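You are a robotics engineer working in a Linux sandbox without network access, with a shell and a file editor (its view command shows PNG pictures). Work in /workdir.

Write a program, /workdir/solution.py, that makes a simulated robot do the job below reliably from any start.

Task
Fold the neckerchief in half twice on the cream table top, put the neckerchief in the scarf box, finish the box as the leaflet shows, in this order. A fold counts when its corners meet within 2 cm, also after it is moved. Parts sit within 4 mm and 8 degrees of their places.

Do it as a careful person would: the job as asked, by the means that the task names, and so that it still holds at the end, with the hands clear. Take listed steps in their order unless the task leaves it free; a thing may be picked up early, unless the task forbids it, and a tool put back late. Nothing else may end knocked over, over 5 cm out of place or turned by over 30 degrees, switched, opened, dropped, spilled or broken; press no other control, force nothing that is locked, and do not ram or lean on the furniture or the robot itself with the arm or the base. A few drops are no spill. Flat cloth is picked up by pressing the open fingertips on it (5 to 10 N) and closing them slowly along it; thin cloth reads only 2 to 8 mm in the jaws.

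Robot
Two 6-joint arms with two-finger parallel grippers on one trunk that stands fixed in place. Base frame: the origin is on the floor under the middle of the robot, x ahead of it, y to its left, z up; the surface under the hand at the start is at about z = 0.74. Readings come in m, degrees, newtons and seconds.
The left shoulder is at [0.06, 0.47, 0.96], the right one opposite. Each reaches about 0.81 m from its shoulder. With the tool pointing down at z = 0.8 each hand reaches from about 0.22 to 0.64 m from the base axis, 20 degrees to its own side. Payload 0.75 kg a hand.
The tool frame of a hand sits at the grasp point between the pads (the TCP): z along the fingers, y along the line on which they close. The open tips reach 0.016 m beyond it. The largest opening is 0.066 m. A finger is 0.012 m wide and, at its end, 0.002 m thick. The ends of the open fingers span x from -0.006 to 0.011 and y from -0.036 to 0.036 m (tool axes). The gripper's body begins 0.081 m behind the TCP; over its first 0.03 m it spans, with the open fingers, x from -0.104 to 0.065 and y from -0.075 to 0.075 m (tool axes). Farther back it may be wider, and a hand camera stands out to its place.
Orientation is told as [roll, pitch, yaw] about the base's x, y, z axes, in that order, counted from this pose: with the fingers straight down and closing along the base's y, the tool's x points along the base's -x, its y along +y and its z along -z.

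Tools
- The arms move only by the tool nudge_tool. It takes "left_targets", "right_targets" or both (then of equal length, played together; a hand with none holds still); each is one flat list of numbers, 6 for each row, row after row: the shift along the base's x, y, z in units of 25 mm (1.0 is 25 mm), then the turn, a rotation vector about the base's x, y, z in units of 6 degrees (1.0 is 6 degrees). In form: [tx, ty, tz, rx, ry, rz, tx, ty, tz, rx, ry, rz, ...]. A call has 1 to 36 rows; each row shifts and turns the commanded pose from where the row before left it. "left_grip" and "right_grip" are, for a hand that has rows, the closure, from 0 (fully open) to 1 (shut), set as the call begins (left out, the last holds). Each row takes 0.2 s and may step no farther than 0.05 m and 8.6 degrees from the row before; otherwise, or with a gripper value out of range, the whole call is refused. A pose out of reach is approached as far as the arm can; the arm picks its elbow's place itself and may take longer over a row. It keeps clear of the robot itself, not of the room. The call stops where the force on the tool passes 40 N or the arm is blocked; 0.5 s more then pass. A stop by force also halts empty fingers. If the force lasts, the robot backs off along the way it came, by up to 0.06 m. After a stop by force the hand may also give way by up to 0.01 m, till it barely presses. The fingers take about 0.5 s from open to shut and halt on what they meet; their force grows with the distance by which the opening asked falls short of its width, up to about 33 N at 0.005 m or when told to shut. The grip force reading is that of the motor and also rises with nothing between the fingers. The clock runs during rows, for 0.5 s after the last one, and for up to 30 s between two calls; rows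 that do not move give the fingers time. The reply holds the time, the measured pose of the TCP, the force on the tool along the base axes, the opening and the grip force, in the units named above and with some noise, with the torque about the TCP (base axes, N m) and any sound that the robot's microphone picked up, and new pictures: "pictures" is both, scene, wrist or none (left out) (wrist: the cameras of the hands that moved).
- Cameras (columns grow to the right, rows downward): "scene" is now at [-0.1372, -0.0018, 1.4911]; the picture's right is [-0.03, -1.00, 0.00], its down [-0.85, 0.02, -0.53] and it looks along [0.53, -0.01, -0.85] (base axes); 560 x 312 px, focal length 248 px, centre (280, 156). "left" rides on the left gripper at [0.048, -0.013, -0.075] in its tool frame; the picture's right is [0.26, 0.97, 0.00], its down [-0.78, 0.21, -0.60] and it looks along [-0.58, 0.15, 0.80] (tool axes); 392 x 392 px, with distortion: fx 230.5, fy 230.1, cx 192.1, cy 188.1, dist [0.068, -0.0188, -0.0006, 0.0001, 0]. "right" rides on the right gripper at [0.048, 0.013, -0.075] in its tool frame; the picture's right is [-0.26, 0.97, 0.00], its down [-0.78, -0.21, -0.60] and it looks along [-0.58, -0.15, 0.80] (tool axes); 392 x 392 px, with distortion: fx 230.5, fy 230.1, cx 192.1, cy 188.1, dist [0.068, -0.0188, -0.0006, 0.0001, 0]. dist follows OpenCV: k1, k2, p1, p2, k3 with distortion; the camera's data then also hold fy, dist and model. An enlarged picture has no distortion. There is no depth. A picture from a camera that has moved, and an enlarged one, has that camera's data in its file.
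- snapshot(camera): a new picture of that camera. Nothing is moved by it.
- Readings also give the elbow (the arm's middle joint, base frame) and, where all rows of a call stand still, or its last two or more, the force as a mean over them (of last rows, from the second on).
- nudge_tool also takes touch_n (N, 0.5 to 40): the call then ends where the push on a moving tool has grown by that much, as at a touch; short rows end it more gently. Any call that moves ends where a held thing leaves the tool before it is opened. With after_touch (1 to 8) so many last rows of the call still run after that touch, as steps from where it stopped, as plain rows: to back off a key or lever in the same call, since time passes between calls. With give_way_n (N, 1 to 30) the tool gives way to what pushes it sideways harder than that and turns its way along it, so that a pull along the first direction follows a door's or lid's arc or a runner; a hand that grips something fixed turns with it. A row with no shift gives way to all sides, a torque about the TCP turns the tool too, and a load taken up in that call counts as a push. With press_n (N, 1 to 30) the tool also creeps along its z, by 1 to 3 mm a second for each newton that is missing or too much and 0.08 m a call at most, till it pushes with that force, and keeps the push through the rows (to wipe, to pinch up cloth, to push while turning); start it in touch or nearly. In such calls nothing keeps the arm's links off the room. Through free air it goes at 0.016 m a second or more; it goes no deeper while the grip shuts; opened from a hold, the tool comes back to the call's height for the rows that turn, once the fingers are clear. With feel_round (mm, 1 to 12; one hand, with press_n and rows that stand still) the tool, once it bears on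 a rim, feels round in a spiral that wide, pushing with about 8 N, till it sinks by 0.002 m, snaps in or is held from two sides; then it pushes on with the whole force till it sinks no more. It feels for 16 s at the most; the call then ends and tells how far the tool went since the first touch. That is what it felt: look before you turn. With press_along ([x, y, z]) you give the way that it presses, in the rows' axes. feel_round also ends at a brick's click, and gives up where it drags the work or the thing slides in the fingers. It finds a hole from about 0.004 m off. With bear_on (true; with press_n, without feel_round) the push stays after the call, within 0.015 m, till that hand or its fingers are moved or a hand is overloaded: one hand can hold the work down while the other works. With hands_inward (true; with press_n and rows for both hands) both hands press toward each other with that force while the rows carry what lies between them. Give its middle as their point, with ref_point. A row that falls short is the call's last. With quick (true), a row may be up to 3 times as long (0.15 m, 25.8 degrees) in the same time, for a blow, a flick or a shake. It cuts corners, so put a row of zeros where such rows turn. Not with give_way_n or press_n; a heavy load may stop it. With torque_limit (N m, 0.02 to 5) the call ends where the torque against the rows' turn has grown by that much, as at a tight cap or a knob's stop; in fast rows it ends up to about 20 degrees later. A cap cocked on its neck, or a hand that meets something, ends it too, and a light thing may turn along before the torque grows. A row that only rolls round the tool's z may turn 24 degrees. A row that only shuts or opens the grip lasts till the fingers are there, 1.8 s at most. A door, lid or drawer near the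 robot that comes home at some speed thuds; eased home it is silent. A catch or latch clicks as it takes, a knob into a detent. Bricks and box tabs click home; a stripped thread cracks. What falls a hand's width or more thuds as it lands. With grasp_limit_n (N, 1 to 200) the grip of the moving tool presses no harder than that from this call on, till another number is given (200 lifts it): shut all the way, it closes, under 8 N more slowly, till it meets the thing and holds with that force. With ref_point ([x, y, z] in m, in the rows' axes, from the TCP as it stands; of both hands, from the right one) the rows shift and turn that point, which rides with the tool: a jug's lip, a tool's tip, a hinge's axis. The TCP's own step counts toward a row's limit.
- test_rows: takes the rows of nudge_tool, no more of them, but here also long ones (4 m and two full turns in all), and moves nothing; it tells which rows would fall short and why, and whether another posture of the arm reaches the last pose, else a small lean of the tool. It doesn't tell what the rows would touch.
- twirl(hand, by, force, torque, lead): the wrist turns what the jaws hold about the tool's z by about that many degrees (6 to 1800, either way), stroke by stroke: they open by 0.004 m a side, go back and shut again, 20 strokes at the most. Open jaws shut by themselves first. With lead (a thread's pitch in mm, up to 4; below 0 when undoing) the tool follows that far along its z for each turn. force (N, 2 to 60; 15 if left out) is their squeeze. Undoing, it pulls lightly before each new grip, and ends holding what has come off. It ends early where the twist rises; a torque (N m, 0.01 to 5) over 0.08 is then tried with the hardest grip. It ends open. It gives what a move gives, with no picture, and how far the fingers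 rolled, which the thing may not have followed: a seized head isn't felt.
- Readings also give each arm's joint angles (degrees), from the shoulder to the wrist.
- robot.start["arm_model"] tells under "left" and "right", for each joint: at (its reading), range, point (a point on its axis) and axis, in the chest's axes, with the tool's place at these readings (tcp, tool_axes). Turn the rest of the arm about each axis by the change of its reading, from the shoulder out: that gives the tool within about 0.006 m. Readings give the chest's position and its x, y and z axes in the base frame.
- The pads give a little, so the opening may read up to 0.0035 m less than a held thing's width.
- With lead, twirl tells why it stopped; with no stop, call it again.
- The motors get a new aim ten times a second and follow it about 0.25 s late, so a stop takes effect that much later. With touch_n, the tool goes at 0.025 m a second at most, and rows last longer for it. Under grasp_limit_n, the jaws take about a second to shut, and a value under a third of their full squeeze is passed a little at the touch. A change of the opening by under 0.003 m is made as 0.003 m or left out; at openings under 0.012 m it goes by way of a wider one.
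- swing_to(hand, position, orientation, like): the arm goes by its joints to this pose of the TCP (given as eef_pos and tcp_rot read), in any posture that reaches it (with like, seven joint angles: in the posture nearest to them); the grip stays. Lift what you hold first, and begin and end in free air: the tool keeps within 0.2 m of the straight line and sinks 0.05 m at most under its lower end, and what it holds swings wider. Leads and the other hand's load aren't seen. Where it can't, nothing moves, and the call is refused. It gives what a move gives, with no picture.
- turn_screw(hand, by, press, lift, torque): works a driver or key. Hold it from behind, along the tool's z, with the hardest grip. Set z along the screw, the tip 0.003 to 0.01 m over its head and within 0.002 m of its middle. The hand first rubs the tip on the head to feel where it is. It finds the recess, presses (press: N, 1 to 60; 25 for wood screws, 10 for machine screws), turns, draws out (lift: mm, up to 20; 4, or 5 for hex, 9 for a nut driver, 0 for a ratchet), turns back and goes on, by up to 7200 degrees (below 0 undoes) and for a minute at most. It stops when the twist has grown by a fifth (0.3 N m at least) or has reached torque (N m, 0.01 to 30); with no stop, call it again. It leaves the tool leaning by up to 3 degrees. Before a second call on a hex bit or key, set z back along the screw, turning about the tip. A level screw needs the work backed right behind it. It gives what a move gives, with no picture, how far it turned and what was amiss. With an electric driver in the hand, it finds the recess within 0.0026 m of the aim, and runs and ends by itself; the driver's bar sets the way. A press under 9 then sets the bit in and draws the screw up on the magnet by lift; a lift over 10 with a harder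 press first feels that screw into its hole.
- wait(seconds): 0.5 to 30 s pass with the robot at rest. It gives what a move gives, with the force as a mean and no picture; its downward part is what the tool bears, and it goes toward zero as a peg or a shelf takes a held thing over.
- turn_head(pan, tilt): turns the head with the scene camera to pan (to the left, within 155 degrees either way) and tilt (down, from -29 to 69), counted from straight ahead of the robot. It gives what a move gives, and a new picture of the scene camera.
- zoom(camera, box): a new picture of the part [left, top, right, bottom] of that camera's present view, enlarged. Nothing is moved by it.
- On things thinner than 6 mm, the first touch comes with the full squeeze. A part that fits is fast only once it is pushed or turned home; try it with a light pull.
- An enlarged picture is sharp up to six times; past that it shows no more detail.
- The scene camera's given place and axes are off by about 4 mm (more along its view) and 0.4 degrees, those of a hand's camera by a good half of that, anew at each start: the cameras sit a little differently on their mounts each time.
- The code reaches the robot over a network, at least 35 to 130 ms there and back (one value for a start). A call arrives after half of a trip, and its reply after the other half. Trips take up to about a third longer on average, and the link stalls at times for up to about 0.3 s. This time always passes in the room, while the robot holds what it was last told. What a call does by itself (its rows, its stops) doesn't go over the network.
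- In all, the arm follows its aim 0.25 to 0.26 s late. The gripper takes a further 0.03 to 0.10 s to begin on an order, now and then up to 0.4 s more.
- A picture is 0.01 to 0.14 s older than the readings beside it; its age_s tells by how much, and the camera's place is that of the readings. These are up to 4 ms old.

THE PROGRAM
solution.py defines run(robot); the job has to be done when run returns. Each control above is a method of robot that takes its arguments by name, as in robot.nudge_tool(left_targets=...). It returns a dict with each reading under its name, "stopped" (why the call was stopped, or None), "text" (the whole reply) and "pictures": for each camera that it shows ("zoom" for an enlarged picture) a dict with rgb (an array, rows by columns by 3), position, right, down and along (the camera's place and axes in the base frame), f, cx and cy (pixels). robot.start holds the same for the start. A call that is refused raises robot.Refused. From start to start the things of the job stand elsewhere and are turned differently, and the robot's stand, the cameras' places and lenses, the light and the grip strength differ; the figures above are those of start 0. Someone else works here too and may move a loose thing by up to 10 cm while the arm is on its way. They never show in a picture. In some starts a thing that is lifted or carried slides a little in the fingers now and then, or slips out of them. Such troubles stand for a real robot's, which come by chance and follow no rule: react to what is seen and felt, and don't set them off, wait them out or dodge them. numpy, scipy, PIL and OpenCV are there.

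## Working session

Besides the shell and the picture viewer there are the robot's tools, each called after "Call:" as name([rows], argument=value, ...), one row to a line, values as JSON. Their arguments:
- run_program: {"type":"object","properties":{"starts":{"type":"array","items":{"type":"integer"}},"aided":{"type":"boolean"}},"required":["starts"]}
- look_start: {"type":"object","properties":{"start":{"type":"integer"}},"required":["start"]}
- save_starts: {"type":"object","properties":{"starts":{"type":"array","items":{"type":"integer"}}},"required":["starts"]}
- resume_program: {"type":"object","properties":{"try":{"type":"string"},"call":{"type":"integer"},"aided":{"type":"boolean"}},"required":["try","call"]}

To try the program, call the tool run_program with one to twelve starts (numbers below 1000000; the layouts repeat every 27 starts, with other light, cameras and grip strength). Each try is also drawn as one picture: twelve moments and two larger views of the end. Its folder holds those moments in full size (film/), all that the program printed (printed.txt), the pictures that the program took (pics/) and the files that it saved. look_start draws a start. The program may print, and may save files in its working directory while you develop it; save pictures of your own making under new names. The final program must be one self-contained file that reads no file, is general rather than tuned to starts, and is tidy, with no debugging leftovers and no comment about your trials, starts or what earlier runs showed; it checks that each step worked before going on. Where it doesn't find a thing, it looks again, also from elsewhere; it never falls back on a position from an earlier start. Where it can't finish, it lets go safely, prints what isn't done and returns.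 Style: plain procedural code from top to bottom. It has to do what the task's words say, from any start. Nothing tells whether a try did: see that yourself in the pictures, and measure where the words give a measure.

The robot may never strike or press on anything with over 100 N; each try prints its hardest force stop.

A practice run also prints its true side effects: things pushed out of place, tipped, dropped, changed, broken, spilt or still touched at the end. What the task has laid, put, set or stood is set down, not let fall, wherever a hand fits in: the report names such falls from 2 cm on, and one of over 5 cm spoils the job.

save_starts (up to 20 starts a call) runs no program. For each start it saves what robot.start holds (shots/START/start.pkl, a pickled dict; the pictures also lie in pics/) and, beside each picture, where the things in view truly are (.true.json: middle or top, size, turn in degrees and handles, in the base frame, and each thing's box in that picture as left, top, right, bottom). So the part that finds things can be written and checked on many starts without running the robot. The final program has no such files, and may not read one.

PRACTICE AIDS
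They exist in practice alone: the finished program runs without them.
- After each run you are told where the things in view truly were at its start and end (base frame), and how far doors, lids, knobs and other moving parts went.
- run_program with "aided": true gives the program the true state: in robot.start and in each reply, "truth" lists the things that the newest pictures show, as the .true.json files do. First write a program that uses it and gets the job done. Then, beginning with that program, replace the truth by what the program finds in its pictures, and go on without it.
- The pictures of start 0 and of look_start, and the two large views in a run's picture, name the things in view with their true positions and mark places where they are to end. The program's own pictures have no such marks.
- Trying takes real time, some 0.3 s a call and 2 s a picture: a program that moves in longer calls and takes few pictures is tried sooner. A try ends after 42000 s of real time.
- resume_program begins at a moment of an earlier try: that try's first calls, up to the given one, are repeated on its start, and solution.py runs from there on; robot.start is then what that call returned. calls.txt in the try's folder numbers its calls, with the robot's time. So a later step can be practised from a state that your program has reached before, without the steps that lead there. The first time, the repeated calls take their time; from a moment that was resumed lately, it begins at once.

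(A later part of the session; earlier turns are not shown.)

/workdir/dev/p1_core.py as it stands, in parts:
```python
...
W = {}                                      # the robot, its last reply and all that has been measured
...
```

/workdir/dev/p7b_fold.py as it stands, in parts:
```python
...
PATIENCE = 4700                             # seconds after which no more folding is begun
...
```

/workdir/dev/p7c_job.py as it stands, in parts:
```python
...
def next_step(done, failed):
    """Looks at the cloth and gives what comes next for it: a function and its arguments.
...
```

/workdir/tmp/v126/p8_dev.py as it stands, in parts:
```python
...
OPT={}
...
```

```bash
cd /workdir && cat dev/p7c_job.py && cat dev/p8_dev.py && cat dev/m_none.py && cat tmp/mk.sh
```

```text
# ---------------------------------------------------------------- the neckerchief, from the heap into the box

def corner_pinch(hand, sheet, wish):
    """(cost, spot) of the best pinch at a corner. Where there is room, it closes along the sheet's first edge."""
    choices = []
    for doubt, (way, farther) in enumerate(((sheet, 0.0), (sheet, 0.01), (flipped(sheet), 0.0))):
        xy = on_sheet(way, CORNER_HOLD + [farther, 0])
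        cost, yaw, lean = pinch_choice(hand, xy, way[1], wish if way is sheet else None)
        choices.append((cost + 1.5 * doubt, (xy, yaw, lean)))
    return min(choices, key=lambda choice: choice[0])


def edge_pair(corners):
    """Pinches (xy, yaw, lean) for both hands at the two ends of one edge, and the way in which the cloth lies from it;
    None if there are none."""
    ways, best = [way for sheet in corners for way in (sheet, flipped(sheet))], (20.0, None)
    for left, right in ((left, right) for left in ways for right in ways if left[0, 1] > right[0, 1] - 0.12 and left is not right):
        way = right[0] - left[0]
        if 0.3 < np.linalg.norm(way) < 0.41 and left[2] @ right[2] > 0.5 and min(left[1] @ unit(way), -right[1] @ unit(way)) > 0.8:
            ahead_of = wrap(bearing(way) + 90)
            costs, spots = zip(*(corner_pinch(hand, sheet, ahead_of) for hand, sheet in zip(HANDS, (left, right))))
            total = sum(costs) + abs(ahead_of) / 40 + 8 * (left[2] @ heading(ahead_of) < 0)
            best = min(best, (total, (dict(zip(HANDS, spots)), left[2])), key=lambda choice: choice[0])
    return best[1]


def spread_by_edge(plan, spots, inward, turn_round):
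    """Lifts the cloth by two neighbouring corners and lays it out anew."""
    note("EDGE", spots)
    if not pinch_pair(plan, spots, False):
        return False
    left, right = (spots[hand][0] for hand in HANDS)
    ahead_of = wrap(bearing(right - left) + 90)
    yaws = {hand: 90 * round((yaw - ahead_of) / 90) for hand, (_, yaw, _) in spots.items()}
    half = hang_taut(yaws, dist(left, right) + 0.01)
    return half is not None and lay_flat(half, yaws, turn_round or inward @ heading(ahead_of) < 0)


def spread_from_heap(plan, failures):
    """Each hand turns so that the edge between them runs straight. Which edge that is at the older hold shows in the length:
    a pinch gathers up some of the edge along which it closes."""
    holds = hang_by_two_corners(plan, failures)
    if holds is None:
        return False
    kept, last = holds

    def yaws(sense):
        return {hold["hand"]: hold["twist"] - SIDE[hold["hand"]] * 90 + 45 * way for hold, way in ((kept, sense), (last, last["sense"]))}
    sense, longer = SIDE[kept["hand"]], 0.035 * last["across"]
    half = hang_taut(yaws(sense), 0.35 + longer)
    if half is not None and kept["sense"] * np.sign(0.324 + longer - 2 * half) != sense:
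        sense = -sense
        half = hang_taut(yaws(sense), 0.35 + longer)
    note("SENSE", kept["hand"], sense * SIDE[kept["hand"]], last["sense"] * SIDE[last["hand"]], last["across"], yaws(sense))
    return half is not None and lay_flat(half, yaws(sense))


def cloth_astray():
    """Whether much of the cloth lies on the box or the lid, or away from the middle of the table."""
    cartons = np.vstack([carton_blocks(name) for name in SHAPES])
    return len(W["cloth"]) > 0 and np.mean([abs(xy[1] - cloth_middle()) > 0.3 or xy[0] > 0.7 or clearance([above(xy, 0.0)], cartons) < 0
                                            for xy in W["cloth"]]) > 0.3


def fetch_cloth(attempt):
    """Pinches the cloth where it lies, clear of the box's walls, and lifts it to the middle of the table."""
    middle, box = np.median(W["cloth"], axis=0), flat_frame(W["box"])
    hand = "right" if middle[1] < cloth_middle() else "left"
    in_box = np.abs(apply(np.linalg.inv(box), np.c_[W["cloth"], np.zeros(len(W["cloth"]))])[:, :2] - [-0.029, 0]).max(1) < 0.085
    for k in np.argsort(np.linalg.norm(W["cloth"] - middle, axis=1))[attempt % 3:]:
        xy, way = W["cloth"][k], W["box"][2] + 45 * (attempt % 4 // 2) + 90 * (attempt % 2)
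        cost, yaw, lean = (0, wrap(way, 180), 0) if in_box[k] and hand == "right" else pinch_choice(hand, xy, heading(way))
        if cost < 3:
            hover({hand: (xy, yaw, lean)})
            way = [(*xy, 0.25, yaw), (*(xy + unit(shoulder(hand)[:2] - xy) * 0.05), 0.42, yaw),
                   (0.36, cloth_middle() + SIDE[hand] * 0.1, 0.4, outward(hand, (0.36, 0)))]
            return pinch({hand: (xy, yaw, lean)}, 0.005, False) and haul({hand: way})
    return False


def fold_point(plan, sheets, i):
    """Where the i-th line of nodes goes round the fold, and how much longer the print makes the half under it."""
    j = max(j for k, j in sheets if k == i and j < 3)
    inner = on_sheet(sheets[i, j], NODES[[i, j]])
    rest = cloth_ends(plan, inner, sheets[i, j][2])
    point = inner + unit(sheets[i, j][2]) * rest
    return point, CLOTH - NODES[j] - rest - dist(point, on_sheet(sheets[i, 0], (NODES[i], 0)))


def lower_stripe_shows(plan, corner, u, v):
    """Whether white shows outside the upper layer's stripe at a corner, which is then short or tucked in."""
    uv, inner = patch((-0.015, 0.024), (-0.015, 0.024)), cv2.erode(cloth_outline(plan)[1], np.ones((5, 5)))
    return plan_sample(plan, plan["ink"] * inner, corner + uv[uv.min(1) < 0.008] @ [u, v]).max() > 0.55


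def notch_at(plan, corner, u, v):
    """How much less the lower layer juts out at a corner than next to it. A deep notch tells that its tip is turned in."""
    fine = cloth_plan(plan["view"], corner - 0.07, corner + 0.07, cell=0.0005)
    red = plan_sample(fine, fine["red"], corner + np.moveaxis(np.mgrid[0:0.04:0.002, -0.03:0.008:0.0005], 0, -1) @ [u, v]) > 0.5
    juts = -0.0005 * red.argmax(1)
    return juts[8:].max() - np.median(juts[4:7])


def read_fold(plan, edges):
    """Of a cloth that is well folded once: the middles of its open edge and of its fold, and the way from the fold to
    that edge. Otherwise None."""
    needed = (0, 0), (3, 0), (6, 0), (3, 1)
    edge = next((edge for edge in edges if all(node in edge for node in needed) and edge[3, 0][2][0] < -0.9), None)
    if edge is None or not 0.45 < share_covered(plan) < 0.58:
        return None
    ends = [(i, on_sheet(edge[i, 0], (u, 0)), way * edge[i, 0][1], edge[i, 0][2]) for i, u, way in ((0, 0, 1), (6, CLOTH, -1))]
    aside = 0                               # toward the middle of the lower layer
    for i, corner, u, v in ends:
        step, shear, longer = overhang(plan, corner, -v, u), overhang(plan, corner, -u, v), fold_point(plan, edge, i)[1]
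        note("ONCE", np.array([step, shear, longer, lower_stripe_shows(plan, corner, u, v) / 1000, notch_at(plan, corner, u, v)]) * 1000)
        if not (-0.008 < step < 0.013 and shear < 0.01 and -0.005 < longer < 0.026):
            return None
        if lower_stripe_shows(plan, corner, u, v) or notch_at(plan, corner, u, v) > allowed(0.0058, 0.009):
            return None
        aside -= 0.4 * shear * u
    sheet = edge_middle(plan, edge)
    middle = on_sheet(sheet, (CLOTH / 2 + aside @ sheet[1], 0))
    return middle, fold_point(plan, edge, 3)[0], heading(bearing(sheet[1] * np.sign(sheet[1][1])) - 90)


def read_square(plan, sheets):
    """Of a cloth that is well folded twice: its sheets, told so that v runs toward the last fold. Otherwise None."""
    if not all(node in sheets for node in ((0, 0), (0, 1), (1, 0), (1, 1))) or not 0.21 < share_covered(plan) < 0.31:
        return None
    turned = {(j, i): flipped(sheet) for (i, j), sheet in sheets.items()}
    sheets, turned = sorted((sheets, turned), key=lambda told: -np.linalg.det(told[1, 1][1:]))
    corner, u, v = sheets[0, 0]
    juts = overhang(plan, corner, -u, v), overhang(plan, corner, -v, u)
    longer = fold_point(plan, turned, 1)[1]
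    note("TWICE", np.array([*juts, fold_point(plan, sheets, 1)[1], longer]) * 1000, share_covered(plan), bearing(-v))
    if not (corners_meet(juts) and -0.014 < longer < 0.02 and abs(wrap(bearing(-v) - 85)) < 40):
        return None
    return sheets if corners_meet(juts, corner_height(corner, u, v)) else None


def box_square(plan, sheets, attempt):
    """Takes the square next to its closed corner, which stands a little off the table, and draws it into the box."""
    sheet = sheets.get((2, 2), sheets[1, 1])
    inner = on_sheet(sheet, (CLOTH / 2 - (0.031, 0.019, 0.049)[attempt % 3], 0.15))
    target = inner + unit(sheet[2]) * (cloth_ends(plan, inner, sheet[2]) - 0.014)
    box = locate_carton("box")[0]
    W["box"] = W["box"] if box is None else box
    return scoop(target, bearing(-sheet[2]) - 15) and draw_into_box(bearing(on_sheet(sheet, (CLOTH / 4, CLOTH / 4)) - target))


def cloth_boxed():
    """Whether the cloth lies folded in its compartment."""
    inside = [clearance([above(xy, 0.0)], carton_blocks("box")) < 0 for xy in W["cloth"]]
    square = square_in_box() if np.sum(inside) > 0.6 * len(inside) else None
    if square is None:
        return False
    meet("BOXED")
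    shift, turned = square
    return CLOTH / 4 * abs(heading(turned)).sum() + abs(shift @ flat_frame(W["box"])[:2, :2]).max() < COMPARTMENT_HALF + 0.035


def next_step(done, failed):
    """Looks at the cloth and gives what comes next for it: a function and its arguments.

    `done` lists the earlier steps, and `failed` those that have failed since the last one that worked.
    """
    def fresh(step, times):
        return done[-times:] != [step] * times
    if cloth_astray() or failed[-2:] == [next_step] * 2:
        return fetch_cloth, done.count(fetch_cloth)
    plan = see_cloth()
    corners = [sheet for sheet, _ in find_corners(plan, 0.4)]
    edges = by_edges(flat_part(plan, corners))
    note("NODES", len(corners), len(edges[0]))
    true_state(plan)
    square = read_square(plan, edges[0]) if failed.count(box_square) < 4 else None
    if square is not None:
        return box_square, plan, square, done.count(box_square)
    fold = read_fold(plan, edges) if fresh(second_fold, 3) else None
    if fold is not None:
        return second_fold, plan, *fold
    spots = middle_spots(plan, edges) if len(edges[0]) >= 35 and fresh(first_fold, 3) and not W.get("laid away") else None
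    if spots is not None and not any(tucked_under(plan, sheet) for sheet in far_corners(edges)):
        return first_fold, plan, spots
    pair = edge_pair(corners) if fresh(spread_by_edge, 6) and failed.count(spread_by_edge) < 3 and share_covered(plan) > 0.62 else None
    if pair is not None:
        return spread_by_edge, plan, *pair, spots is not None
    return spread_from_heap, plan, failed.count(spread_from_heap)


def fold_into_box():
    """Spreads and folds the cloth, anew whenever a fold is not good enough, till it lies folded in the box."""
    done, failed = [], []
    while len(failed) < 30:
        step = next_step
        try:
            clear_the_table()
            mark("look")
            if cloth_boxed():
                return
            step, *arguments = next_step(done, failed)
            if W["reply"]["time_s"] > PATIENCE and step not in (second_fold, box_square):
                break
            done.append(step)
            note("STEP", step.__name__)
            failed = [] if step(*arguments) else failed + [step]
            put_down()
        except Exception as trouble:
            note("TROUBLE", repr(trouble), where())
            failed.append(step)
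            free_the_hands(trouble)
    raise Trouble("the neckerchief is not folded and in the box")


# ---------------------------------------------------------------- the job

def run(robot):
    W.clear()
    W.update(robot=robot, reply=robot.start, table=0.74, scene={"mount": np.eye(4)})
    W["robot"] = Tap(robot)  # DEV
    load_arms(robot.start)
    stages = [(calibrate, "finding the box and its lid"), (fold_into_box, "folding the neckerchief and putting it in the box"),
              (pack_gifts, "putting the gifts in their pockets"), (close_box, "putting the lid on")]
    for k, (stage, _) in enumerate(stages):
        try:
            stage()
            note("DONE", stage.__name__)
            mark(stage.__name__)
            if stage is pack_gifts: meet("END")  # DEV
        except Exception as trouble:
            note("EXC", repr(trouble), where())
            free_the_hands(trouble)
            print("Not done: " + "; ".join(words for _, words in stages[k:]) + ".")
            return
    print("The neckerchief lies folded in the box, the gifts are in their pockets and the lid is on.")


# ======== development only
import pickle, base64, zlib, time
np.set_printoptions(precision=3, suppress=True, linewidth=200)
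LOG = open("log.txt", "w")
CALLS = [0]; CPU = [0, 0]
def note(*a):
    print("%.0f #%d" % (W["reply"]["time_s"], CALLS[0]), *a, file=LOG, flush=True)
class Tap:
    def __init__(self, robot): self._r = robot; self.start = robot.start; self.Refused = robot.Refused
    def __getattr__(self, name):
        def call(**kw):
            cpu = time.process_time() - CPU[0]; r = getattr(self._r, name)(**kw); CALLS[0] += 1; CPU[1] += cpu; CPU[0] = time.process_time()
            if kw.get('quick'): note('quick rows', len(kw.get('left_targets', kw.get('right_targets'))) // 6, 'took %.2f cpu %.2f' % (r['time_s'] - W['reply']['time_s'], cpu))
            if r.get("truth"):
                for t in r["truth"]: TRUTH[t["name"] + ("" if "centre" in t else " top")] = t
            if r.get("stopped") and "as much as was asked" not in r["stopped"] or "short" in r["text"]:
                note("!!", name, r.get("stopped"), [l for l in r["text"].split("\n") if "short" in l])
            for l in r["text"].split("\n"):
                if "sound" in l or "hear" in l: note("~~", l)
            return r
        return call
TRUTH = {}
def mark(name):
    if "MOCK" in globals(): return
    pickle.dump(({k: v for k, v in W.items() if k != "robot" and isinstance(k, str)}, CALLS[0]), open("mark_%03d_%s.pkl" % (CALLS[0], name), "wb"))
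    note("MARK", name, CALLS[0])
def dump(name, obj):
    pickle.dump((obj, {k: v for k, v in W.items() if k != "robot" and isinstance(k, str)}, dict(TRUTH)), open("%03d_%s.pkl" % (CALLS[0], name), "wb"))
def begin(robot):
    if STATE:
        st = robot.start
        key = min(STATE, key=lambda k: abs(k[-1] - st.get("time_s", k[-1])) + (np.abs(np.array(k[:-1]) - st["left_joint angles"]).sum() if "left_joint angles" in st else 0))
        state, n = pickle.loads(zlib.decompress(base64.b64decode(STATE[key])))
        W.update(state); W["robot"] = Tap(robot); CALLS[0] = n; W["reply"]["pictures"] = {}
        if "left_eef_pos" in robot.start: W["reply"] = robot.start
        note("resumed", n, list(st)[:6]); look()
        return False
    W.update(robot=Tap(robot), reply=robot.start, table=0.74, scene={"mount": np.eye(4)})
    load_arms(robot.start)
    return True
def oc(tag=''):
    look()
    if 'neckerchief' not in TRUTH: return None
    t=TRUTH['neckerchief']; note(tag,np.array(t['own_corners']).ravel(),t['lies_open']); return np.array(t['own_corners'])
def st(tag,h):
    r=W['reply']; note(tag,tips(h),r[h+'_ft_force'],r[h+'_grip_width'],r[h+'_gripper_force'])
PEEK=[0]
def peek(tag,hands):
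    if PEEK[0]:
        for h in hands: dump("peek_%s_%s"%(tag,h),hand_view(h))
def meet(tag):
    c=oc(tag)
    if c is not None:
        d=sorted((round(1000*dist(c[i],c[j])),i,j) for i in range(4) for j in range(i)); note(tag,'MEET',d[:2],'max',d[-1][0])
    return c
OFFSET={'left':0,'right':0}
def hanging(tag):
    c=oc()
    if c is None: return
    for h in HANDS:
        t=tips(h); k=np.argsort(abs(c[:,1]-t[1]))[:2]; note(tag,h,k,[(c[i]-t)*1000 for i in sorted(k)])
OPT={}
import os
def pick(options):
    k=len(os.listdir('/workdir/runs')); note('PICK',k,options[k%len(options)]); return options[k%len(options)]
C0=[None]
def drawn(tag):
    c=oc()
    if c is not None and C0[0] is not None: note('DRAWN',tag,((c-C0[0])[:,1]*1000).round())
SHOTS=[]
def where():
    import traceback, sys
    return '<'.join(f.name for f in traceback.extract_tb(sys.exc_info()[2])[::-1])
def true_state(plan):
    c=meet('STATE'); dump('state',plan['view'])
    if c is None: return 'open'
    d=sorted(dist(c[i],c[j]) for i in range(4) for j in range(i))
    if d[-1]<.02: return 'twice'
    o=TRUTH['neckerchief']['lies_open']
    if d[1]<.02 and .34<d[2] and d[-1]<.42 and .42<o<.58: return 'once'
    return 'open'
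def drop_cloth():
    """takes the cloth out of the way of the gifts"""
    for k in range(3):
        survey()
        if len(W["cloth"]) < 12: return
        if fetch_cloth(k):
            hand = next(h for h in HANDS if holds_cloth(h) and opening(h) < .015); y = SIDE[hand] * .05; yaw = yaw_of(hand)
            haul({hand: [(.3, y, .56, yaw), (table_end() + .01, y, .56, yaw)]}, rest=5); haul({hand: [(table_end() + .01, y, .17, yaw)]})
            let_go(hand)
        put_down()

# mk.sh rundir step  : dry-runs the first such step of that run
d=/workdir/runs/$1; n=$(grep -m1 "STEP $2" $d/log.txt | cut -d' ' -f2 | tr -d '#')
m=$(ls $d/mark_*_look.pkl | awk -F_ -v n=$n '$(NF-1)+0<=n+0{b=$0} END{print b}'); v=$(ls $d/*_state.pkl | awk -F/ -v n=$n '$NF+0<=n+0{b=$0} END{print b}')
cd /workdir; python3 dev/build.py dev/m_t.py $m >/dev/null; VIEW=$v python3 dev/mock.py $m | tail -5; grep -E "ONCE|RESULT|SLID| step |_fold" tmp/mock/log.txt | cut -c1-120
```

```bash
cd /workdir && grep -n "DEV" dev/p[1-7]*.py; cat dev/mock.py; cat dev/x_util.py | head -40; cat dev/m_t.py
```

```text
dev/p3_see.py:174:    W["fits"] = fits  # DEV
dev/p4_gifts.py:373:    def off(tag):  # DEV
dev/p4_gifts.py:374:        T = np.linalg.inv(flat_frame(goal)) @ pose(hand) @ held  # DEV
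dev/p4_gifts.py:375:        note(tag, T[:3, 3] * 1000, np.degrees(turn_of(T[:3, :3])), W["reply"][hand + "_ft_force"], opening(hand))  # DEV
dev/p6_print.py:171:    plan["view"] = view  # DEV
dev/p7_cloth.py:288:        if W["reply"]["time_s"] > OPT["until"] + 100: return None  # DEV
dev/p7_cloth.py:371:    dump("laid", plan["view"]); meet("LAID"); note("FAR", len(edges[0]), "".join("-T"[int(tucked_under(plan, sheet))] for sheet in sorted(far_corners(edges), key=lambda s: -s[0, 1])) if flat else "x")  # DEV
dev/p7c_job.py:222:    W["robot"] = Tap(robot)  # DEV
dev/p7c_job.py:231:            if stage is pack_gifts: meet("END")  # DEV
"""dry run: python3 dev/mock.py mark.pkl  (runs solution.py on an ideal kinematic robot; pictures are stale)"""
import sys,os,pickle,glob; import numpy as np
os.makedirs('/workdir/tmp/mock',exist_ok=True); f=os.path.abspath(sys.argv[1]); os.chdir('/workdir/tmp/mock')
G={}; exec(compile(open('/workdir/solution.py').read(),'solution.py','exec'),G); W=G['W']
s,n=pickle.load(open(f,'rb')); R=G['Rotation']
def pic(v):
    T=v['given']; return dict(rgb=v['rgb'],position=T[:3,3],right=T[:3,0],down=T[:3,1],along=T[:3,2],f=v['f'][0],cx=v['centre'][0],cy=v['centre'][1])
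P=pic(s['overview'])
class Mock:
    class Refused(Exception): pass
    def __init__(m): m.start=dict(s['reply'],pictures={}); m.r=m.start
    def out(m,**p): m.r=dict(m.r,stopped=None,text='',truth=None,pictures=p); return m.r
    def snapshot(m,camera): return m.out(**{camera:P})
    def zoom(m,camera,box): return m.out(zoom=P)
    def wait(m,seconds): return m.out()
    def turn_head(m,**k): return m.out(scene=P)
    def swing_to(m,hand,position,orientation,like):
        r=m.r=dict(m.r); r[hand+'_joint angles']=list(like); r[hand+'_eef_pos']=np.array(position); r[hand+'_tcp_rot']=np.array(orientation); return m.out()
    def nudge_tool(m,**k):
        r=m.r=dict(m.r)
        for h in G['HANDS']:
            if h+'_targets' not in k: continue
            rows=np.reshape(k[h+'_targets'],(-1,6)); lim=3 if k.get('quick') else 1
            assert len(rows)<=36 and np.linalg.norm(rows[:,:3],axis=1).max()<=2*lim and np.linalg.norm(rows[:,3:],axis=1).max()<=1.433*lim,('refused',np.abs(rows).max(0))
            q=G['read_joints'](h,r); T=G['chain'](h,q)[0]; T[:3,3]=T[:3,3]; d=np.array(r[h+'_eef_pos'])-T[:3,3]; qs=[q]
            for row in rows:
                T=G['frame'](T[:3,3]+row[:3]*.025,G['turn'](np.radians(6*row[3:]))@T[:3,:3])
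                for j in (0,):
                    q2=G['solve_arm'](h,W[h]['base']@T,q,-5)
                if q2 is None: print('MOCK short row',h,T[:3,3]); break
                q=q2; qs.append(q)
            jump=np.degrees(np.abs(np.diff(qs,axis=0))).max(0) if len(qs)>1 else 0
            if np.max(jump)>25 or len(sys.argv)>2 and np.max(jump)>1: print('MOCK',G['CALLS'][0],h,'rows',len(rows),'q',np.degrees(q).round(),'step',np.round(jump))
            T=G['chain'](h,q)[0]; a=list(r[h+'_joint angles'])
            for i,j in enumerate(G['JOINTS']): a[j]=float(np.degrees(q[i]))
            r[h+'_joint angles']=a; r[h+'_eef_pos']=T[:3,3]+d*0; r[h+'_tcp_rot']=R.from_matrix(T[:3,:3]@G['FINGERS_DOWN']).as_euler('xyz',degrees=True)
            if h+'_grip' in k: r[h+'_grip_width']=max(.066*(1-k[h+'_grip']),.0032)
        return m.out(**({'left':P,'right':P} if k.get('pictures') else {}))
G['MOCK']=True; G['OPT']['steps']=1; G['run'](Mock()); L=open('log.txt').read()
print(L[L.index('EXC'):][-600:] if 'EXC' in L else 'ok')
def zone(V, c=(.42, 0), b=.25): V.append(look_at([above(c, 0)], b))
def brief(tag,h,t0):
    r=W['reply']
    note(tag,'dt %.1f'%(r['time_s']-t0),'z %.4f'%tips(h)[2],'tilt %.1f %.1f'%tuple(np.degrees(pose(h)[2,[1,0]])),'fz',r[h+'_ft_force'][2],'w',r[h+'_grip_width'],'F',r[h+'_gripper_force'])
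def crop(v): return {'rgb':cv2.resize(v['rgb'][10:290,56:336],(312,312))}
def guarded(f):
    def run(robot):
        V=[]; begin(robot)
        try: f(V)
        except Exception as e:
            import traceback; note('EXC',' | '.join(l.strip() for l in traceback.format_exc().split('\n') if '~' not in l and '^' not in l)[-420:])
        dump('x',V)
    return run
def run(robot):
    begin(robot)
    import glob
    v=pickle.load(open(os.environ['VIEW'],'rb'))[0]
    globals()['look_at']=lambda *a,**k:v
    W['left'].setdefault('tint',W['scene']['tint']); W['right'].setdefault('tint',W['scene']['tint'])
    globals()['close_look']=lambda hand,plan,xy,*a:xy
    le=lower_edge
    def l2(*a): le(*a); return .005
    globals()['lower_edge']=l2
    step,*a=next_step([],0); note(step.__name__); note('RESULT',step(*a)); put_down()
    if os.environ.get('LID'):
        W['box at first']=W['box']+[.024,.012,3]
        lid=flat_frame([.355,W['box'][1]+.32,0]); T=knot_grips('right',lid)[0]; swing({'right':shifted(T,UP*.05)})
        globals()['holds']=lambda *a:True; globals()['lid_in_hand']=lambda *a:None
        put_lid_on(np.linalg.inv(T)@lid); park(*HANDS)
```

```bash
cd /workdir && cat dev/p7_cloth.py
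```

```text
# ---------------------------------------------------------------- holding the cloth

CLOTH_SQUEEZE = 7
PINCH_SPAN = 0.045
PRESS = {"press_n": 7, "press_along": [0, 0, -1]}
ONE_LAYER = 0.00245                         # a pinched single layer reads less than this
JAMMED = 0.007                              # and cloth that is wedged crosswise in the jaws more than this
CORNER_HOLD = np.array([0.031, 0.015])      # along the edge on which the jaws close, and in from it


def holds_cloth(*hands):
    return all(opening(hand) > 0.0012 for hand in hands)


def pinch_choice(hand, xy, way, wish=None):
    """(cost, yaw, lean) of the easiest pinch at xy that closes along `way`; the cost is infinite if there is none."""
    best = (np.inf, 0.0, 0.0)
    out, blocks = outward(hand, xy), np.vstack([[PLATE], carton_blocks("box"), carton_blocks("lid")])
    for yaw in (out + wrap(bearing(way) + side - out) for side in (90, -90)):
        ahead = 1 if abs(yaw - out) < 90 else -1
        for lean in np.array([0, 6, 12, -8, 18, 24, -16, 30, 36]) * ahead:
            T = tool_pose(above(xy, 0.0), yaw, lean)
            if clearance(gripper_points(T, PINCH_SPAN), blocks) > 0.008 and reaches(hand, T, shifted(T, UP * 0.08)):
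                best = min(best, (abs(lean) / 15 + abs(yaw - (out if wish is None else wish)) / 90, yaw, lean))
                break
    return best


def hover(spots, aside=0.0):
    """Brings the open hands over their spots (xy, yaw, lean), each from its own side, and has their cameras look."""
    goals = {hand: tool_pose(above(xy, 0.075), yaw, lean) for hand, (xy, yaw, lean) in spots.items()}
    if aside:
        swing({hand: shifted(T, [0, aside * SIDE[hand], 0.03]) for hand, T in goals.items()}, quick=True)
    swing(goals, grips={hand: JAWS for hand in spots}, quick=not aside, rest=2, pictures="wrist")


def close_look(hand, plan, xy, radius=0.09, within=0.017):
    """Where the hand's picture shows the bit of cloth that the plan has at xy; None if it is no longer there."""
    view = hand_view(hand)
    close = cloth_plan(view, xy - 0.12, xy + 0.12)
    points = xy + patch((-radius, radius), (-radius, radius))
    near_cloth = cv2.dilate(plan["red"].astype(np.float32), np.ones((9, 9))) * cv2.erode(plan["seen"].astype(np.float32), np.ones((7, 7)), borderValue=0)
    points = points[(np.linalg.norm(points - xy, axis=1) < radius) & (plan_sample(plan, near_cloth, points) > 0.5)]
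    shift = np.zeros(2)
    for blur in (0.005, 0.002):
        due = plan_at(plan, points, blur)[0]

        def misses(shift):
            ink, seen = plan_at(close, points + shift, blur)
            return (ink - seen * due) / max(np.linalg.norm(seen * due), 1e-3)
        shift = least_squares(lambda shift: np.r_[misses(shift), 10 * shift], shift, x_scale=1e-3, max_nfev=12).x
    note("close look", hand, shift * 1000, "%.2f" % (misses(shift) ** 2).sum())
    dump("close_" + hand, (view, plan["view"], xy))
    return xy + shift if (misses(shift) ** 2).sum() < 0.85 and np.linalg.norm(shift) < within else None


def come_down(goals, span, exact=True):
    """Lowers the hands to their goals in steps that never go back up, so that the joints' friction keeps its way."""
    for _ in range(3):
        glide({hand: [shifted(T, UP * 0.04)] for hand, T in goals.items()}, step=0.02, grips=dict.fromkeys(goals, span))
        for room in (0.029, 0.021, 0.015, 0.01, 0.006, 0.003)[::1 if exact else 2]:
            glide({hand: [shifted(T, UP * min(room, pose(hand)[2, 3] - T[2, 3] - 0.0015))] for hand, T in goals.items()}, step=0.015)
        note("down", [(pose(hand) - T)[:3, 3] * 1000 for hand, T in goals.items()])
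        if all(abs((pose(hand) - T)[:2, 3] @ T[:2, 1]) < (0.002 if exact else 0.0045) for hand, T in goals.items()):
            break


def press_on(spots, high=0.0, exact=True):
    """Presses the open fingertips evenly on the cloth at each spot (xy, yaw, lean)."""
    come_down({hand: tool_pose(above(xy, 0.002 + high), yaw, lean) for hand, (xy, yaw, lean) in spots.items()}, PINCH_SPAN, exact)
    still(spots, 8, **PRESS)
    level = {hand: np.r_[0, 0, 0, np.cross(UP, pose(hand)[:3, 1]) * pose(hand)[2, 1]] for hand in spots}
    nudge({hand: [row] + [np.zeros(6)] * 3 for hand, row in level.items()}, **PRESS)
    note("pressed", [(tips(hand) - above(spots[hand][0], 0)) * 1000 for hand in spots])


def gather(hands):
    """Shuts the pressing fingers slowly."""
    still(hands, 10, dict.fromkeys(hands, 0), grasp_limit_n=CLOTH_SQUEEZE, **PRESS)
    stuck = [hand for hand in hands if opening(hand) > 0.0055]
    if stuck:
        note("stuck", [opening(hand) for hand in hands])
        still(stuck, 5, dict.fromkeys(stuck, 0), grasp_limit_n=CLOTH_SQUEEZE + 2, **PRESS)
    note("pinched", [(hand, opening(hand)) for hand in hands])


def pinch(spots, high=0.0, exact=True):
    """Pinches the cloth at each spot (xy, yaw, lean) and lifts a little; tells whether the hands have it."""
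    press_on(spots, high, exact)
    gather(list(spots))
    lift(spots, 0.04)
    note("lifted", [opening(hand) for hand in spots])
    return holds_cloth(*spots) and all(opening(hand) < JAMMED for hand in spots)


def leaning_poses(hand, points, sag=0.025):
    """Tool poses for (x, y, height, yaw) of the fingertips, leaning outward as far as the reach asks for."""
    leans = [0]
    for *xy, height, yaw in points:
        out = outward(hand, xy)             # the motors' aim lies above and beyond the sagging hand
        poses = ((lean, tool_pose(above(xy, height), yaw, lean, out)) for lean in range(max(leans[-1] - 8, 0), 110, 4))
        leans.append(next((lean for lean, T in poses if reaches(hand, T, shifted(T, sag * np.r_[heading(out) / 2, 1]), margin=5)), None))
        if leans[-1] is None:
            raise Trouble(f"the {hand} arm cannot carry the cloth to {np.round([*xy, height], 2)}")
    leans, steps = np.array(leans[1:]), np.arange(len(points))
    leans = (leans - 6 * abs(steps[:, None] - steps)).max(1)
    leans = np.convolve(np.pad(leans, 1, "edge"), [0.25, 0.5, 0.25], "valid")
    return [tool_pose(above(xy, height), yaw, lean, outward(hand, xy)) for (*xy, height, yaw), lean in zip(points, leans)]


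def haul(paths, brisk=False, **options):
    """Takes the fingertips through (x, y, height, yaw), in one quick row each if brisk; tells whether they have got there
    with the cloth."""
    points = {hand: [np.r_[tips(hand) - UP * W["table"], yaw_of(hand)]] for hand in paths}
    for goals in zip(*paths.values()):
        count = 3 if brisk else 1 + int(max(max(dist(points[hand][-1][:3], goal[:3]) / 0.03, abs(points[hand][-1][3] - goal[3]) / 6)
                                            for hand, goal in zip(paths, goals)))
        for hand, goal in zip(paths, goals):
            points[hand] += list(np.linspace(points[hand][-1], goal, count + 1)[1:])
    for hand, way in points.items():        # the wrist does not roll all the way round
        for point in way[1:]:
            point[3] = np.clip(point[3], outward(hand, point) - 160, outward(hand, point) + 160)
    begun = 1
    for sag in (0.025, 0.055):              # an arm that has fallen short goes on with more lean
        poses = {hand: leaning_poses(hand, way[begun:], sag) for hand, way in points.items()}
        if brisk:
            glide({hand: way[2::3] for hand, way in poses.items()}, 0.148, 24.0, quick=True, **options)
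        else:
            glide(poses, 0.046, **options)
        left = sum(np.linalg.norm(np.array(way)[:, :3] + UP * W["table"] - tips(hand), axis=1) for hand, way in points.items())
        note("haul", [((tips(hand) - above(way[-1], way[-1][2])) * 1000).round() for hand, way in points.items()], [opening(hand) for hand in paths])
        if left[-1] < 0.04 * len(paths) or brisk or W["reply"]["stopped"] or not holds_cloth(*paths):
            break
        begun = max(int(left.argmin()), 1)
    return holds_cloth(*paths) and left[-1] < 0.05 * len(paths)


def haul_both(path, half, yaws, **options):
    """Takes both hands, `half` to either side of the cloth's middle line, through (x, height)."""
    return haul({hand: [(x, cloth_middle() + SIDE[hand] * half, height, yaws[hand]) for x, height in path] for hand in HANDS},
                **options)


def let_go(*hands):
    """Opens the hands and draws them back from the cloth."""
    still(hands, 3, dict.fromkeys(hands, 0.035))
    try:
        glide({hand: [shifted(pose(hand), -0.07 * pose(hand)[:3, 2])] for hand in hands}, step=0.015)
    except Trouble:
        park(*hands)


def put_down():
    """Lays what the hands still hold of the cloth on the middle of the table, and parks them."""
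    holding = [hand for hand in HANDS if holds_cloth(hand) and opening(hand) < 0.015 and tips(hand)[2] > W["table"] + 0.05]
    for hand in HANDS:
        if hand not in holding and tips(hand)[2] < W["table"] + 0.06:
            still([hand], 3, {hand: max(opening(hand), 0.035)})
    park(*(hand for hand in HANDS if hand not in holding))
    if holding:
        half = min(dist(tips("left"), tips("right")) / 2, 0.15) if len(holding) == 2 else 0.05
        try:
            uncross_wrists(holding)
            haul({hand: [(x, cloth_middle() + SIDE[hand] * half, height, np.clip(yaw_of(hand), -135, 135))
                         for x, height in ((0.36, np.clip(tips(hand)[2] - W["table"], 0.15, 0.3)), (0.46, 0.04))] for hand in holding})
        finally:
            let_go(*holding)
            park(*holding)


def free_the_hands(reason):
    """After a step that was cut short: sets down whatever the hands hold, and parks them."""
    print(f"A step was cut short: {reason}")
    for step in (unload, put_down, put_down):
        try:
            step()
        except Exception as trouble:
            print(f"While freeing the hands: {trouble}")


# ---------------------------------------------------------------- spreading the cloth

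def hold_on(hand, sheet, u, doubt):
    """A hold on the sheet's first edge, at the length u along it."""
    xy, corner = on_sheet(sheet, (u, CORNER_HOLD[1])), bool(u < CLOTH / 2)
    inward = bearing(unit(sheet[2]) + corner * unit(sheet[1]))
    cost, yaw, lean = pinch_choice(hand, xy, sheet[1], inward + SIDE[hand] * 40)
    return {"hand": hand, "spot": (xy, yaw, lean), "corner": corner, "cost": cost + doubt,
            "twist": SIDE[hand] * 40 + wrap(yaw - inward - SIDE[hand] * 40), "sense": np.sign(np.linalg.det(sheet[1:]))}


def corner_holds(hand, plan, sheets):
    """Holds at flat corners, closing along each sheet's first edge."""
    near = patch((0.006, 0.065), (0.006, 0.03))
    return [hold_on(hand, sheet, CORNER_HOLD[0], 4 * (print_misses(plan, sheet, near, 0.002) ** 2).sum()) for sheet in sheets]


def best_holds(hands, plan, worth):
    """Holds at corners, or else on the outline, the best first. worth(xy) tells how well a place suits; below zero it does not."""
    corners = [way for sheet, _ in find_corners(plan, 0.42) if worth(sheet[0]) > 0 for way in (sheet, flipped(sheet))]
    holds = [hold for hand in hands for hold in corner_holds(hand, plan, corners)]
    if all(hold["cost"] > 4 for hold in holds):
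        edges = [(sheet, 3 + 8 * miss - worth(on_sheet(sheet, (CLOTH / 2, 0)))) for sheet, miss in find_borders(plan, worth)]
        holds += [hold_on(hand, sheet, CLOTH / 2, doubt) for hand in hands for sheet, doubt in sorted(edges, key=lambda edge: edge[1])[:8]]
    return sorted((hold for hold in holds if hold["cost"] < np.inf), key=lambda hold: hold["cost"])


def take_hold(plan, hold, clean=False):
    """Pinches the cloth at a hold. A clean one has to be at its very spot and on one layer, or it is let go again."""
    hand, (xy, yaw, lean) = hold["hand"], hold["spot"]
    dump("tip", (plan["view"], [], hold["spot"]))
    note("HOLD", hand, "corner" * hold["corner"], xy, "%.0f %.0f cost %.1f twist %.0f" % (yaw, lean, hold["cost"], hold["twist"]))
    hover({hand: hold["spot"]})
    seen = close_look(hand, plan, xy, 0.04, 0.012)
    hold["corner"] &= seen is not None
    if hold["corner"] or not clean:
        if pinch({hand: (xy if seen is None else seen, yaw, lean)}, 0.0, False) and (on_corner(hold) or not clean):
            return True
        lift([hand], -0.025)
        let_go(hand)
    park(hand)
    return False


def table_end():
    """An x at which cloth hangs down in front of the table. Drawn up over the edge from there, it cannot tuck under."""
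    return 0.175 + ahead()


def trail_tip(hold, turned, lower):
    """Lets the cloth hang from one hold and draws it onto the table, so that its farthest corner trails. Gives the way to that."""
    hand, side = hold["hand"], SIDE[hold["hand"]]
    start, end = np.array([table_end(), -side * 0.07]), np.array([0.59 + ahead(), side * 0.19])
    yaw = hold["twist"] - side * (148 - turned)
    up = [(*tips(hand)[:2], max(tips(hand)[2] - W["table"], 0.3), yaw_of(hand)), (0.3, -side * 0.02, 0.55, yaw), (*start, 0.55, yaw)]
    over = [(*start, 0.4 - lower, yaw), (*(start + end) / 2, 0.37 - lower, yaw), (*end, 0.27 - lower, yaw)]
    return unit(start - end) if haul({hand: up}, rest=5) and haul({hand: over}, rest=1) else None


def on_corner(hold):
    """Whether a hand has a corner and nothing else."""
    return hold["corner"] and opening(hold["hand"]) < ONE_LAYER


def trail_corner(holds, half):
    """Lets the cloth hang from two holds and draws it onto the table. Gives the plan and the holds on corners that trail
    there, the best first: those next to a corner that is held."""
    yaws = {hand: hold["twist"] - SIDE[hand] * 90 for hand, hold in holds.items()}
    near = table_end()
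    if not haul_both([(0.42, 0.3), (0.3, 0.44), (near, 0.44)], half, yaws, rest=5):
        return None, []
    oc("hang0")
    if not haul_both([(near, 0.22), (near + 0.2, 0.19), (near + 0.42, 0.07)], half, yaws, rest=1):
        return None, []
    plan = see_cloth()
    dump("trail", plan["view"])
    meet("TRAILED")
    sheets, found = [way for sheet, _ in find_corners(plan, 0.42) for way in (sheet, flipped(sheet))], []
    keepers = [hand for hand in holds if on_corner(holds[hand])]
    for rank, keeper in enumerate(keepers or sorted(HANDS, key=opening)):
        for sheet in sheets:
            way = tips(keeper)[:2] - sheet[0]
            if 0.25 < np.linalg.norm(way) < 0.4 and unit(way) @ unit(sheet[1]) > 0.9 or not keepers and way[0] > 0.15:
                along, across = corner_holds(OTHER[keeper], plan, [sheet, flipped(sheet)])
                shared = {"last": bool(keepers), "sense": along["sense"]}
                doubt = 1.5 * (rank + (bool(keepers) and along["sense"] != SIDE[OTHER[keeper]]))
                found += [{**hold, **shared, "across": k, "cost": hold["cost"] + 2 * k + doubt} for k, hold in enumerate((along, across))]
    return plan, sorted((hold for hold in found if hold["cost"] < np.inf), key=lambda hold: hold["cost"])


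def hang_by_two_corners(plan, failures):
    """From any heap: gets a corner into each hand, two that are neighbours. Gives the holds, the older first, or None.

    Hung from a point of its edge, the cloth ends in a corner; hung from that point and that corner, in a neighbour of it.
    """
    middle = np.median(W["cloth"], axis=0)
    choices = best_holds(HANDS, plan, lambda xy: 10 * dist(xy, middle))
    choices = [hold for k, hold in enumerate(choices) if all(dist(hold["spot"][0], other["spot"][0]) > 0.015 for other in choices[:k])]
    if failures % 4 == 3 or not choices:
        fetch_cloth(failures // 2)
        return None
    kept, new, lower, fruitless = choices[failures % 4 % len(choices)], None, 0.0, 0
    if not take_hold(plan, kept):
        return None
    for _ in range(6):
        if W["reply"]["time_s"] > OPT["until"] + 100: return None  # DEV
        if new is None:
            way = trail_tip(kept, (0, 50, -40, 90)[fruitless % 4], lower)
            fruitless += 1
            if way is None:
                return None
            plan = see_cloth()
            dump("trail", plan["view"])
            meet("TRAILED")
            last = ((plan["low"] + cloth_outline(plan)[0] * plan["cell"]) @ way).max()
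            if last - tips(kept["hand"])[:2] @ way < 0.2:
                lower = min(lower + 0.1, 0.2)
                continue
            choices = best_holds([OTHER[kept["hand"]]], plan, lambda xy: 20 * (xy @ way - last + 0.1))
            if not choices or not take_hold(plan, choices[0]):
                continue
            new = choices[0]
        mark("PC")
        holds = {hold["hand"]: hold for hold in (kept, new)}
        plan, choices = trail_corner(holds, dist(tips("left"), tips("right")) / 2)
        if not holds_cloth(*HANDS):
            return None
        free = choices[0]["hand"] if choices else (kept if on_corner(new) else new)["hand"]
        kept, new, lower, fruitless = holds[OTHER[free]], None, 0.0, 0
        let_go(free)
        if choices and take_hold(plan, choices[0], clean=True):
            new = choices[0]
            if new["last"]:
                return kept, new
        else:
            park(free)
    return None


def hang_taut(yaws, most):
    """Lifts the cloth by two corners and takes the hands apart till it holds them back, or up to `most`. Gives half their
    distance, or None if the cloth is lost."""
    def apart(step):
        nudge({hand: [[0, SIDE[hand] * step / 2, 0, 0, 0, 0], np.zeros(6)] for hand in HANDS})
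        return tips("left")[1] - tips("right")[1]
    x, _, z = (tips("left") + tips("right")) / 2
    if not haul_both([(np.clip(x, 0.36, 0.48), height) for height in (np.clip(z - W["table"], 0.15, 0.39), 0.39)], 0.124, yaws):
        return None
    widths = [apart(0.012)]
    while widths[-1] < most - 0.008 and len(widths) < 16:
        widths.append(apart(0.012))
        if widths[-1] - widths[-2] < 0.006:
            widths.append(apart(-0.026))
            break
    note("taut", np.array(widths) * 1000)
    return widths[-1] / 2 if holds_cloth(*HANDS) else None


# The x and the height of the hands. A lay begins with a level run, so that the hem trails when it lands and does not tuck under.
LAY_TOWARD = [(0.655, 0.412), (0.517, 0.392), (0.455, 0.29), (0.41, 0.155), (0.315, 0.068), (0.262, 0.018)]
LAY_AWAY = [(0.18, 0.412), (0.328, 0.392), (0.4, 0.29), (0.445, 0.155), (0.54, 0.1), (0.59, 0.09)]
TAKE_UP = [(0.3, 0.1), (0.42, 0.3), (0.5, 0.41)]


def fling(approach, lay, half, yaws):
    """Lets the cloth hang still where the lay begins, and then lays it briskly."""
    reach = shoulder("left")[0] + np.sqrt(0.7 ** 2 - (shoulder("left")[1] + abs(cloth_middle()) - half) ** 2)
    approach, lay = ([(min(x + ahead(), reach), height) for x, height in path] for path in (approach, lay))
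    return haul_both(approach + lay[:1], half, yaws, rest=10) and haul_both(lay[1:], half, yaws, brisk=True, rest=2)


def far_corners(edges):
    """The sheets at the two corners of an open cloth that end up outside the folds."""
    return sorted((edge[min(edge, key=sum)] for edge in edges), key=lambda sheet: -sheet[0, 0])[:2]


def tucked_under(plan, sheet):
    """Whether the red hem is broken at a corner. One that is tucked under would stay so through all the folding."""
    red = plan_sample(plan, plan["red"], on_sheet(sheet, np.moveaxis(np.mgrid[-0.02:0.056:0.0005, -0.02:0.056:0.0005], 0, -1))) > 0.5
    parts = cv2.connectedComponents(cv2.erode(red.astype(np.uint8), cv2.getStructuringElement(cv2.MORPH_ELLIPSE, (5, 5))))[1]
    return not np.intersect1d(parts[-1, :72], parts[:72, -1]).any()


def far_corner_tucked():
    """Of a cloth that is laid but still held: whether its far part lies flat but for a corner."""
    plan = see_cloth()
    edges = by_edges(flat_part(plan, [sheet for sheet, _ in find_corners(plan, 0.4)]))
    flat = any(sum(j < 2 and sheet[2, 0] < -0.7 for (_, j), sheet in edge.items()) > 12 for edge in edges)
    dump("laid", plan["view"]); meet("LAID"); note("FAR", len(edges[0]), "".join("-T"[int(tucked_under(plan, sheet))] for sheet in sorted(far_corners(edges), key=lambda s: -s[0, 1])) if flat else "x")  # DEV
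    return flat and any(tucked_under(plan, sheet) for sheet in far_corners(edges))


def lay_flat(half, yaws, away=False):
    """Lays out toward the robot the cloth that hangs taut from two corners.

    A far corner that tucks under is bent, and would do so again. The cloth is then laid the other way, to be taken by it next.
    """
    if not away and not fling([], LAY_TOWARD, half, yaws):
        return False
    W["laid away"] = away or far_corner_tucked()
    if W["laid away"]:
        note("AWAY", away)
        if not fling(([] if away else TAKE_UP) + [(0.3, 0.45)], LAY_AWAY, half, yaws):
            return False
        haul_both([(tips("left")[0] - 0.03, 0.06)], half, yaws)
    else:
        note("RELEASE b")
        haul_both([(LAY_TOWARD[-1][0] + ahead(), 0.04)], half, yaws, rest=1)       # lets the corners spread out
    let_go(*HANDS)
    return True
```

```bash
cd /workdir && python3 - <<'E'
import re
p='dev/p7_cloth.py'; s=open(p).read()
s=s.replace('''        if W["reply"]["time_s"] > OPT["until"] + 100: return None  # DEV\n''','''        if W["reply"]["time_s"] > PATIENCE + 100: return None  # DEV\n'''); open(p,'w').write(s)
p='dev/p6_print.py'; s=open(p).read()
s=s.replace('''    plan["view"] = view  # DEV\n''','''    plan["view"] = view\n'''); open(p,'w').write(s)
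p='dev/m_t.py'; s=open(p).read()
s=s.replace("next_step([],0)","next_step([],[])"); open(p,'w').write(s)
E
sed -n 160,175p dev/p6_print.py; grep -n "PATIENCE" dev/p*.py; bash tmp/mk.sh 125_start109 first_fold; LID=1 bash tmp/mk.sh 125_start114 second_fold
```

```text
def cloth_middle():
    """The y on which the cloth is spread: between box and lid, and as nearly ahead of the robot as can be."""
    low, high = free_lane(0.23)
    return float(np.clip(0.0, low, high) if low < high else (low + high) / 2)


def see_cloth():
    """The plan of the table's middle, from the head camera."""
    low, high = np.array([0.2, cloth_middle() - 0.3]), np.array([0.68, cloth_middle() + 0.3])
    view = look_at([above((x, y), 0.0) for x in (low[0] + 0.02, high[0]) for y in (low[1], high[1])], 0.0)
    plan = cloth_plan(view, low, high)
    plan["view"] = view
    return plan


def cloth_outline(plan):
dev/p7_cloth.py:288:        if W["reply"]["time_s"] > PATIENCE + 100: return None  # DEV
dev/p7b_fold.py:302:PATIENCE = 4700                             # seconds after which no more folding is begun
dev/p7b_fold.py:307:    return np.interp(W["reply"]["time_s"] / PATIENCE, (0.5, 0.9), (at_first, at_last))
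dev/p7c_job.py:204:            if W["reply"]["time_s"] > PATIENCE and step not in (second_fold, box_square):
ok
361 #229 first_fold
361 #248 RESULT True
ok
437 #286 ONCE [ 7.651  3.851 13.756  0.    -0.5  ]
437 #286 ONCE [ 0.7   -4.85   6.822  0.     2.5  ]
437 #286 second_fold
437 #298 step 3.926499192123454 [-1.074  5.   ]
437 #330 RESULT True
437 #352 SLID [24. 12.  3.]
```

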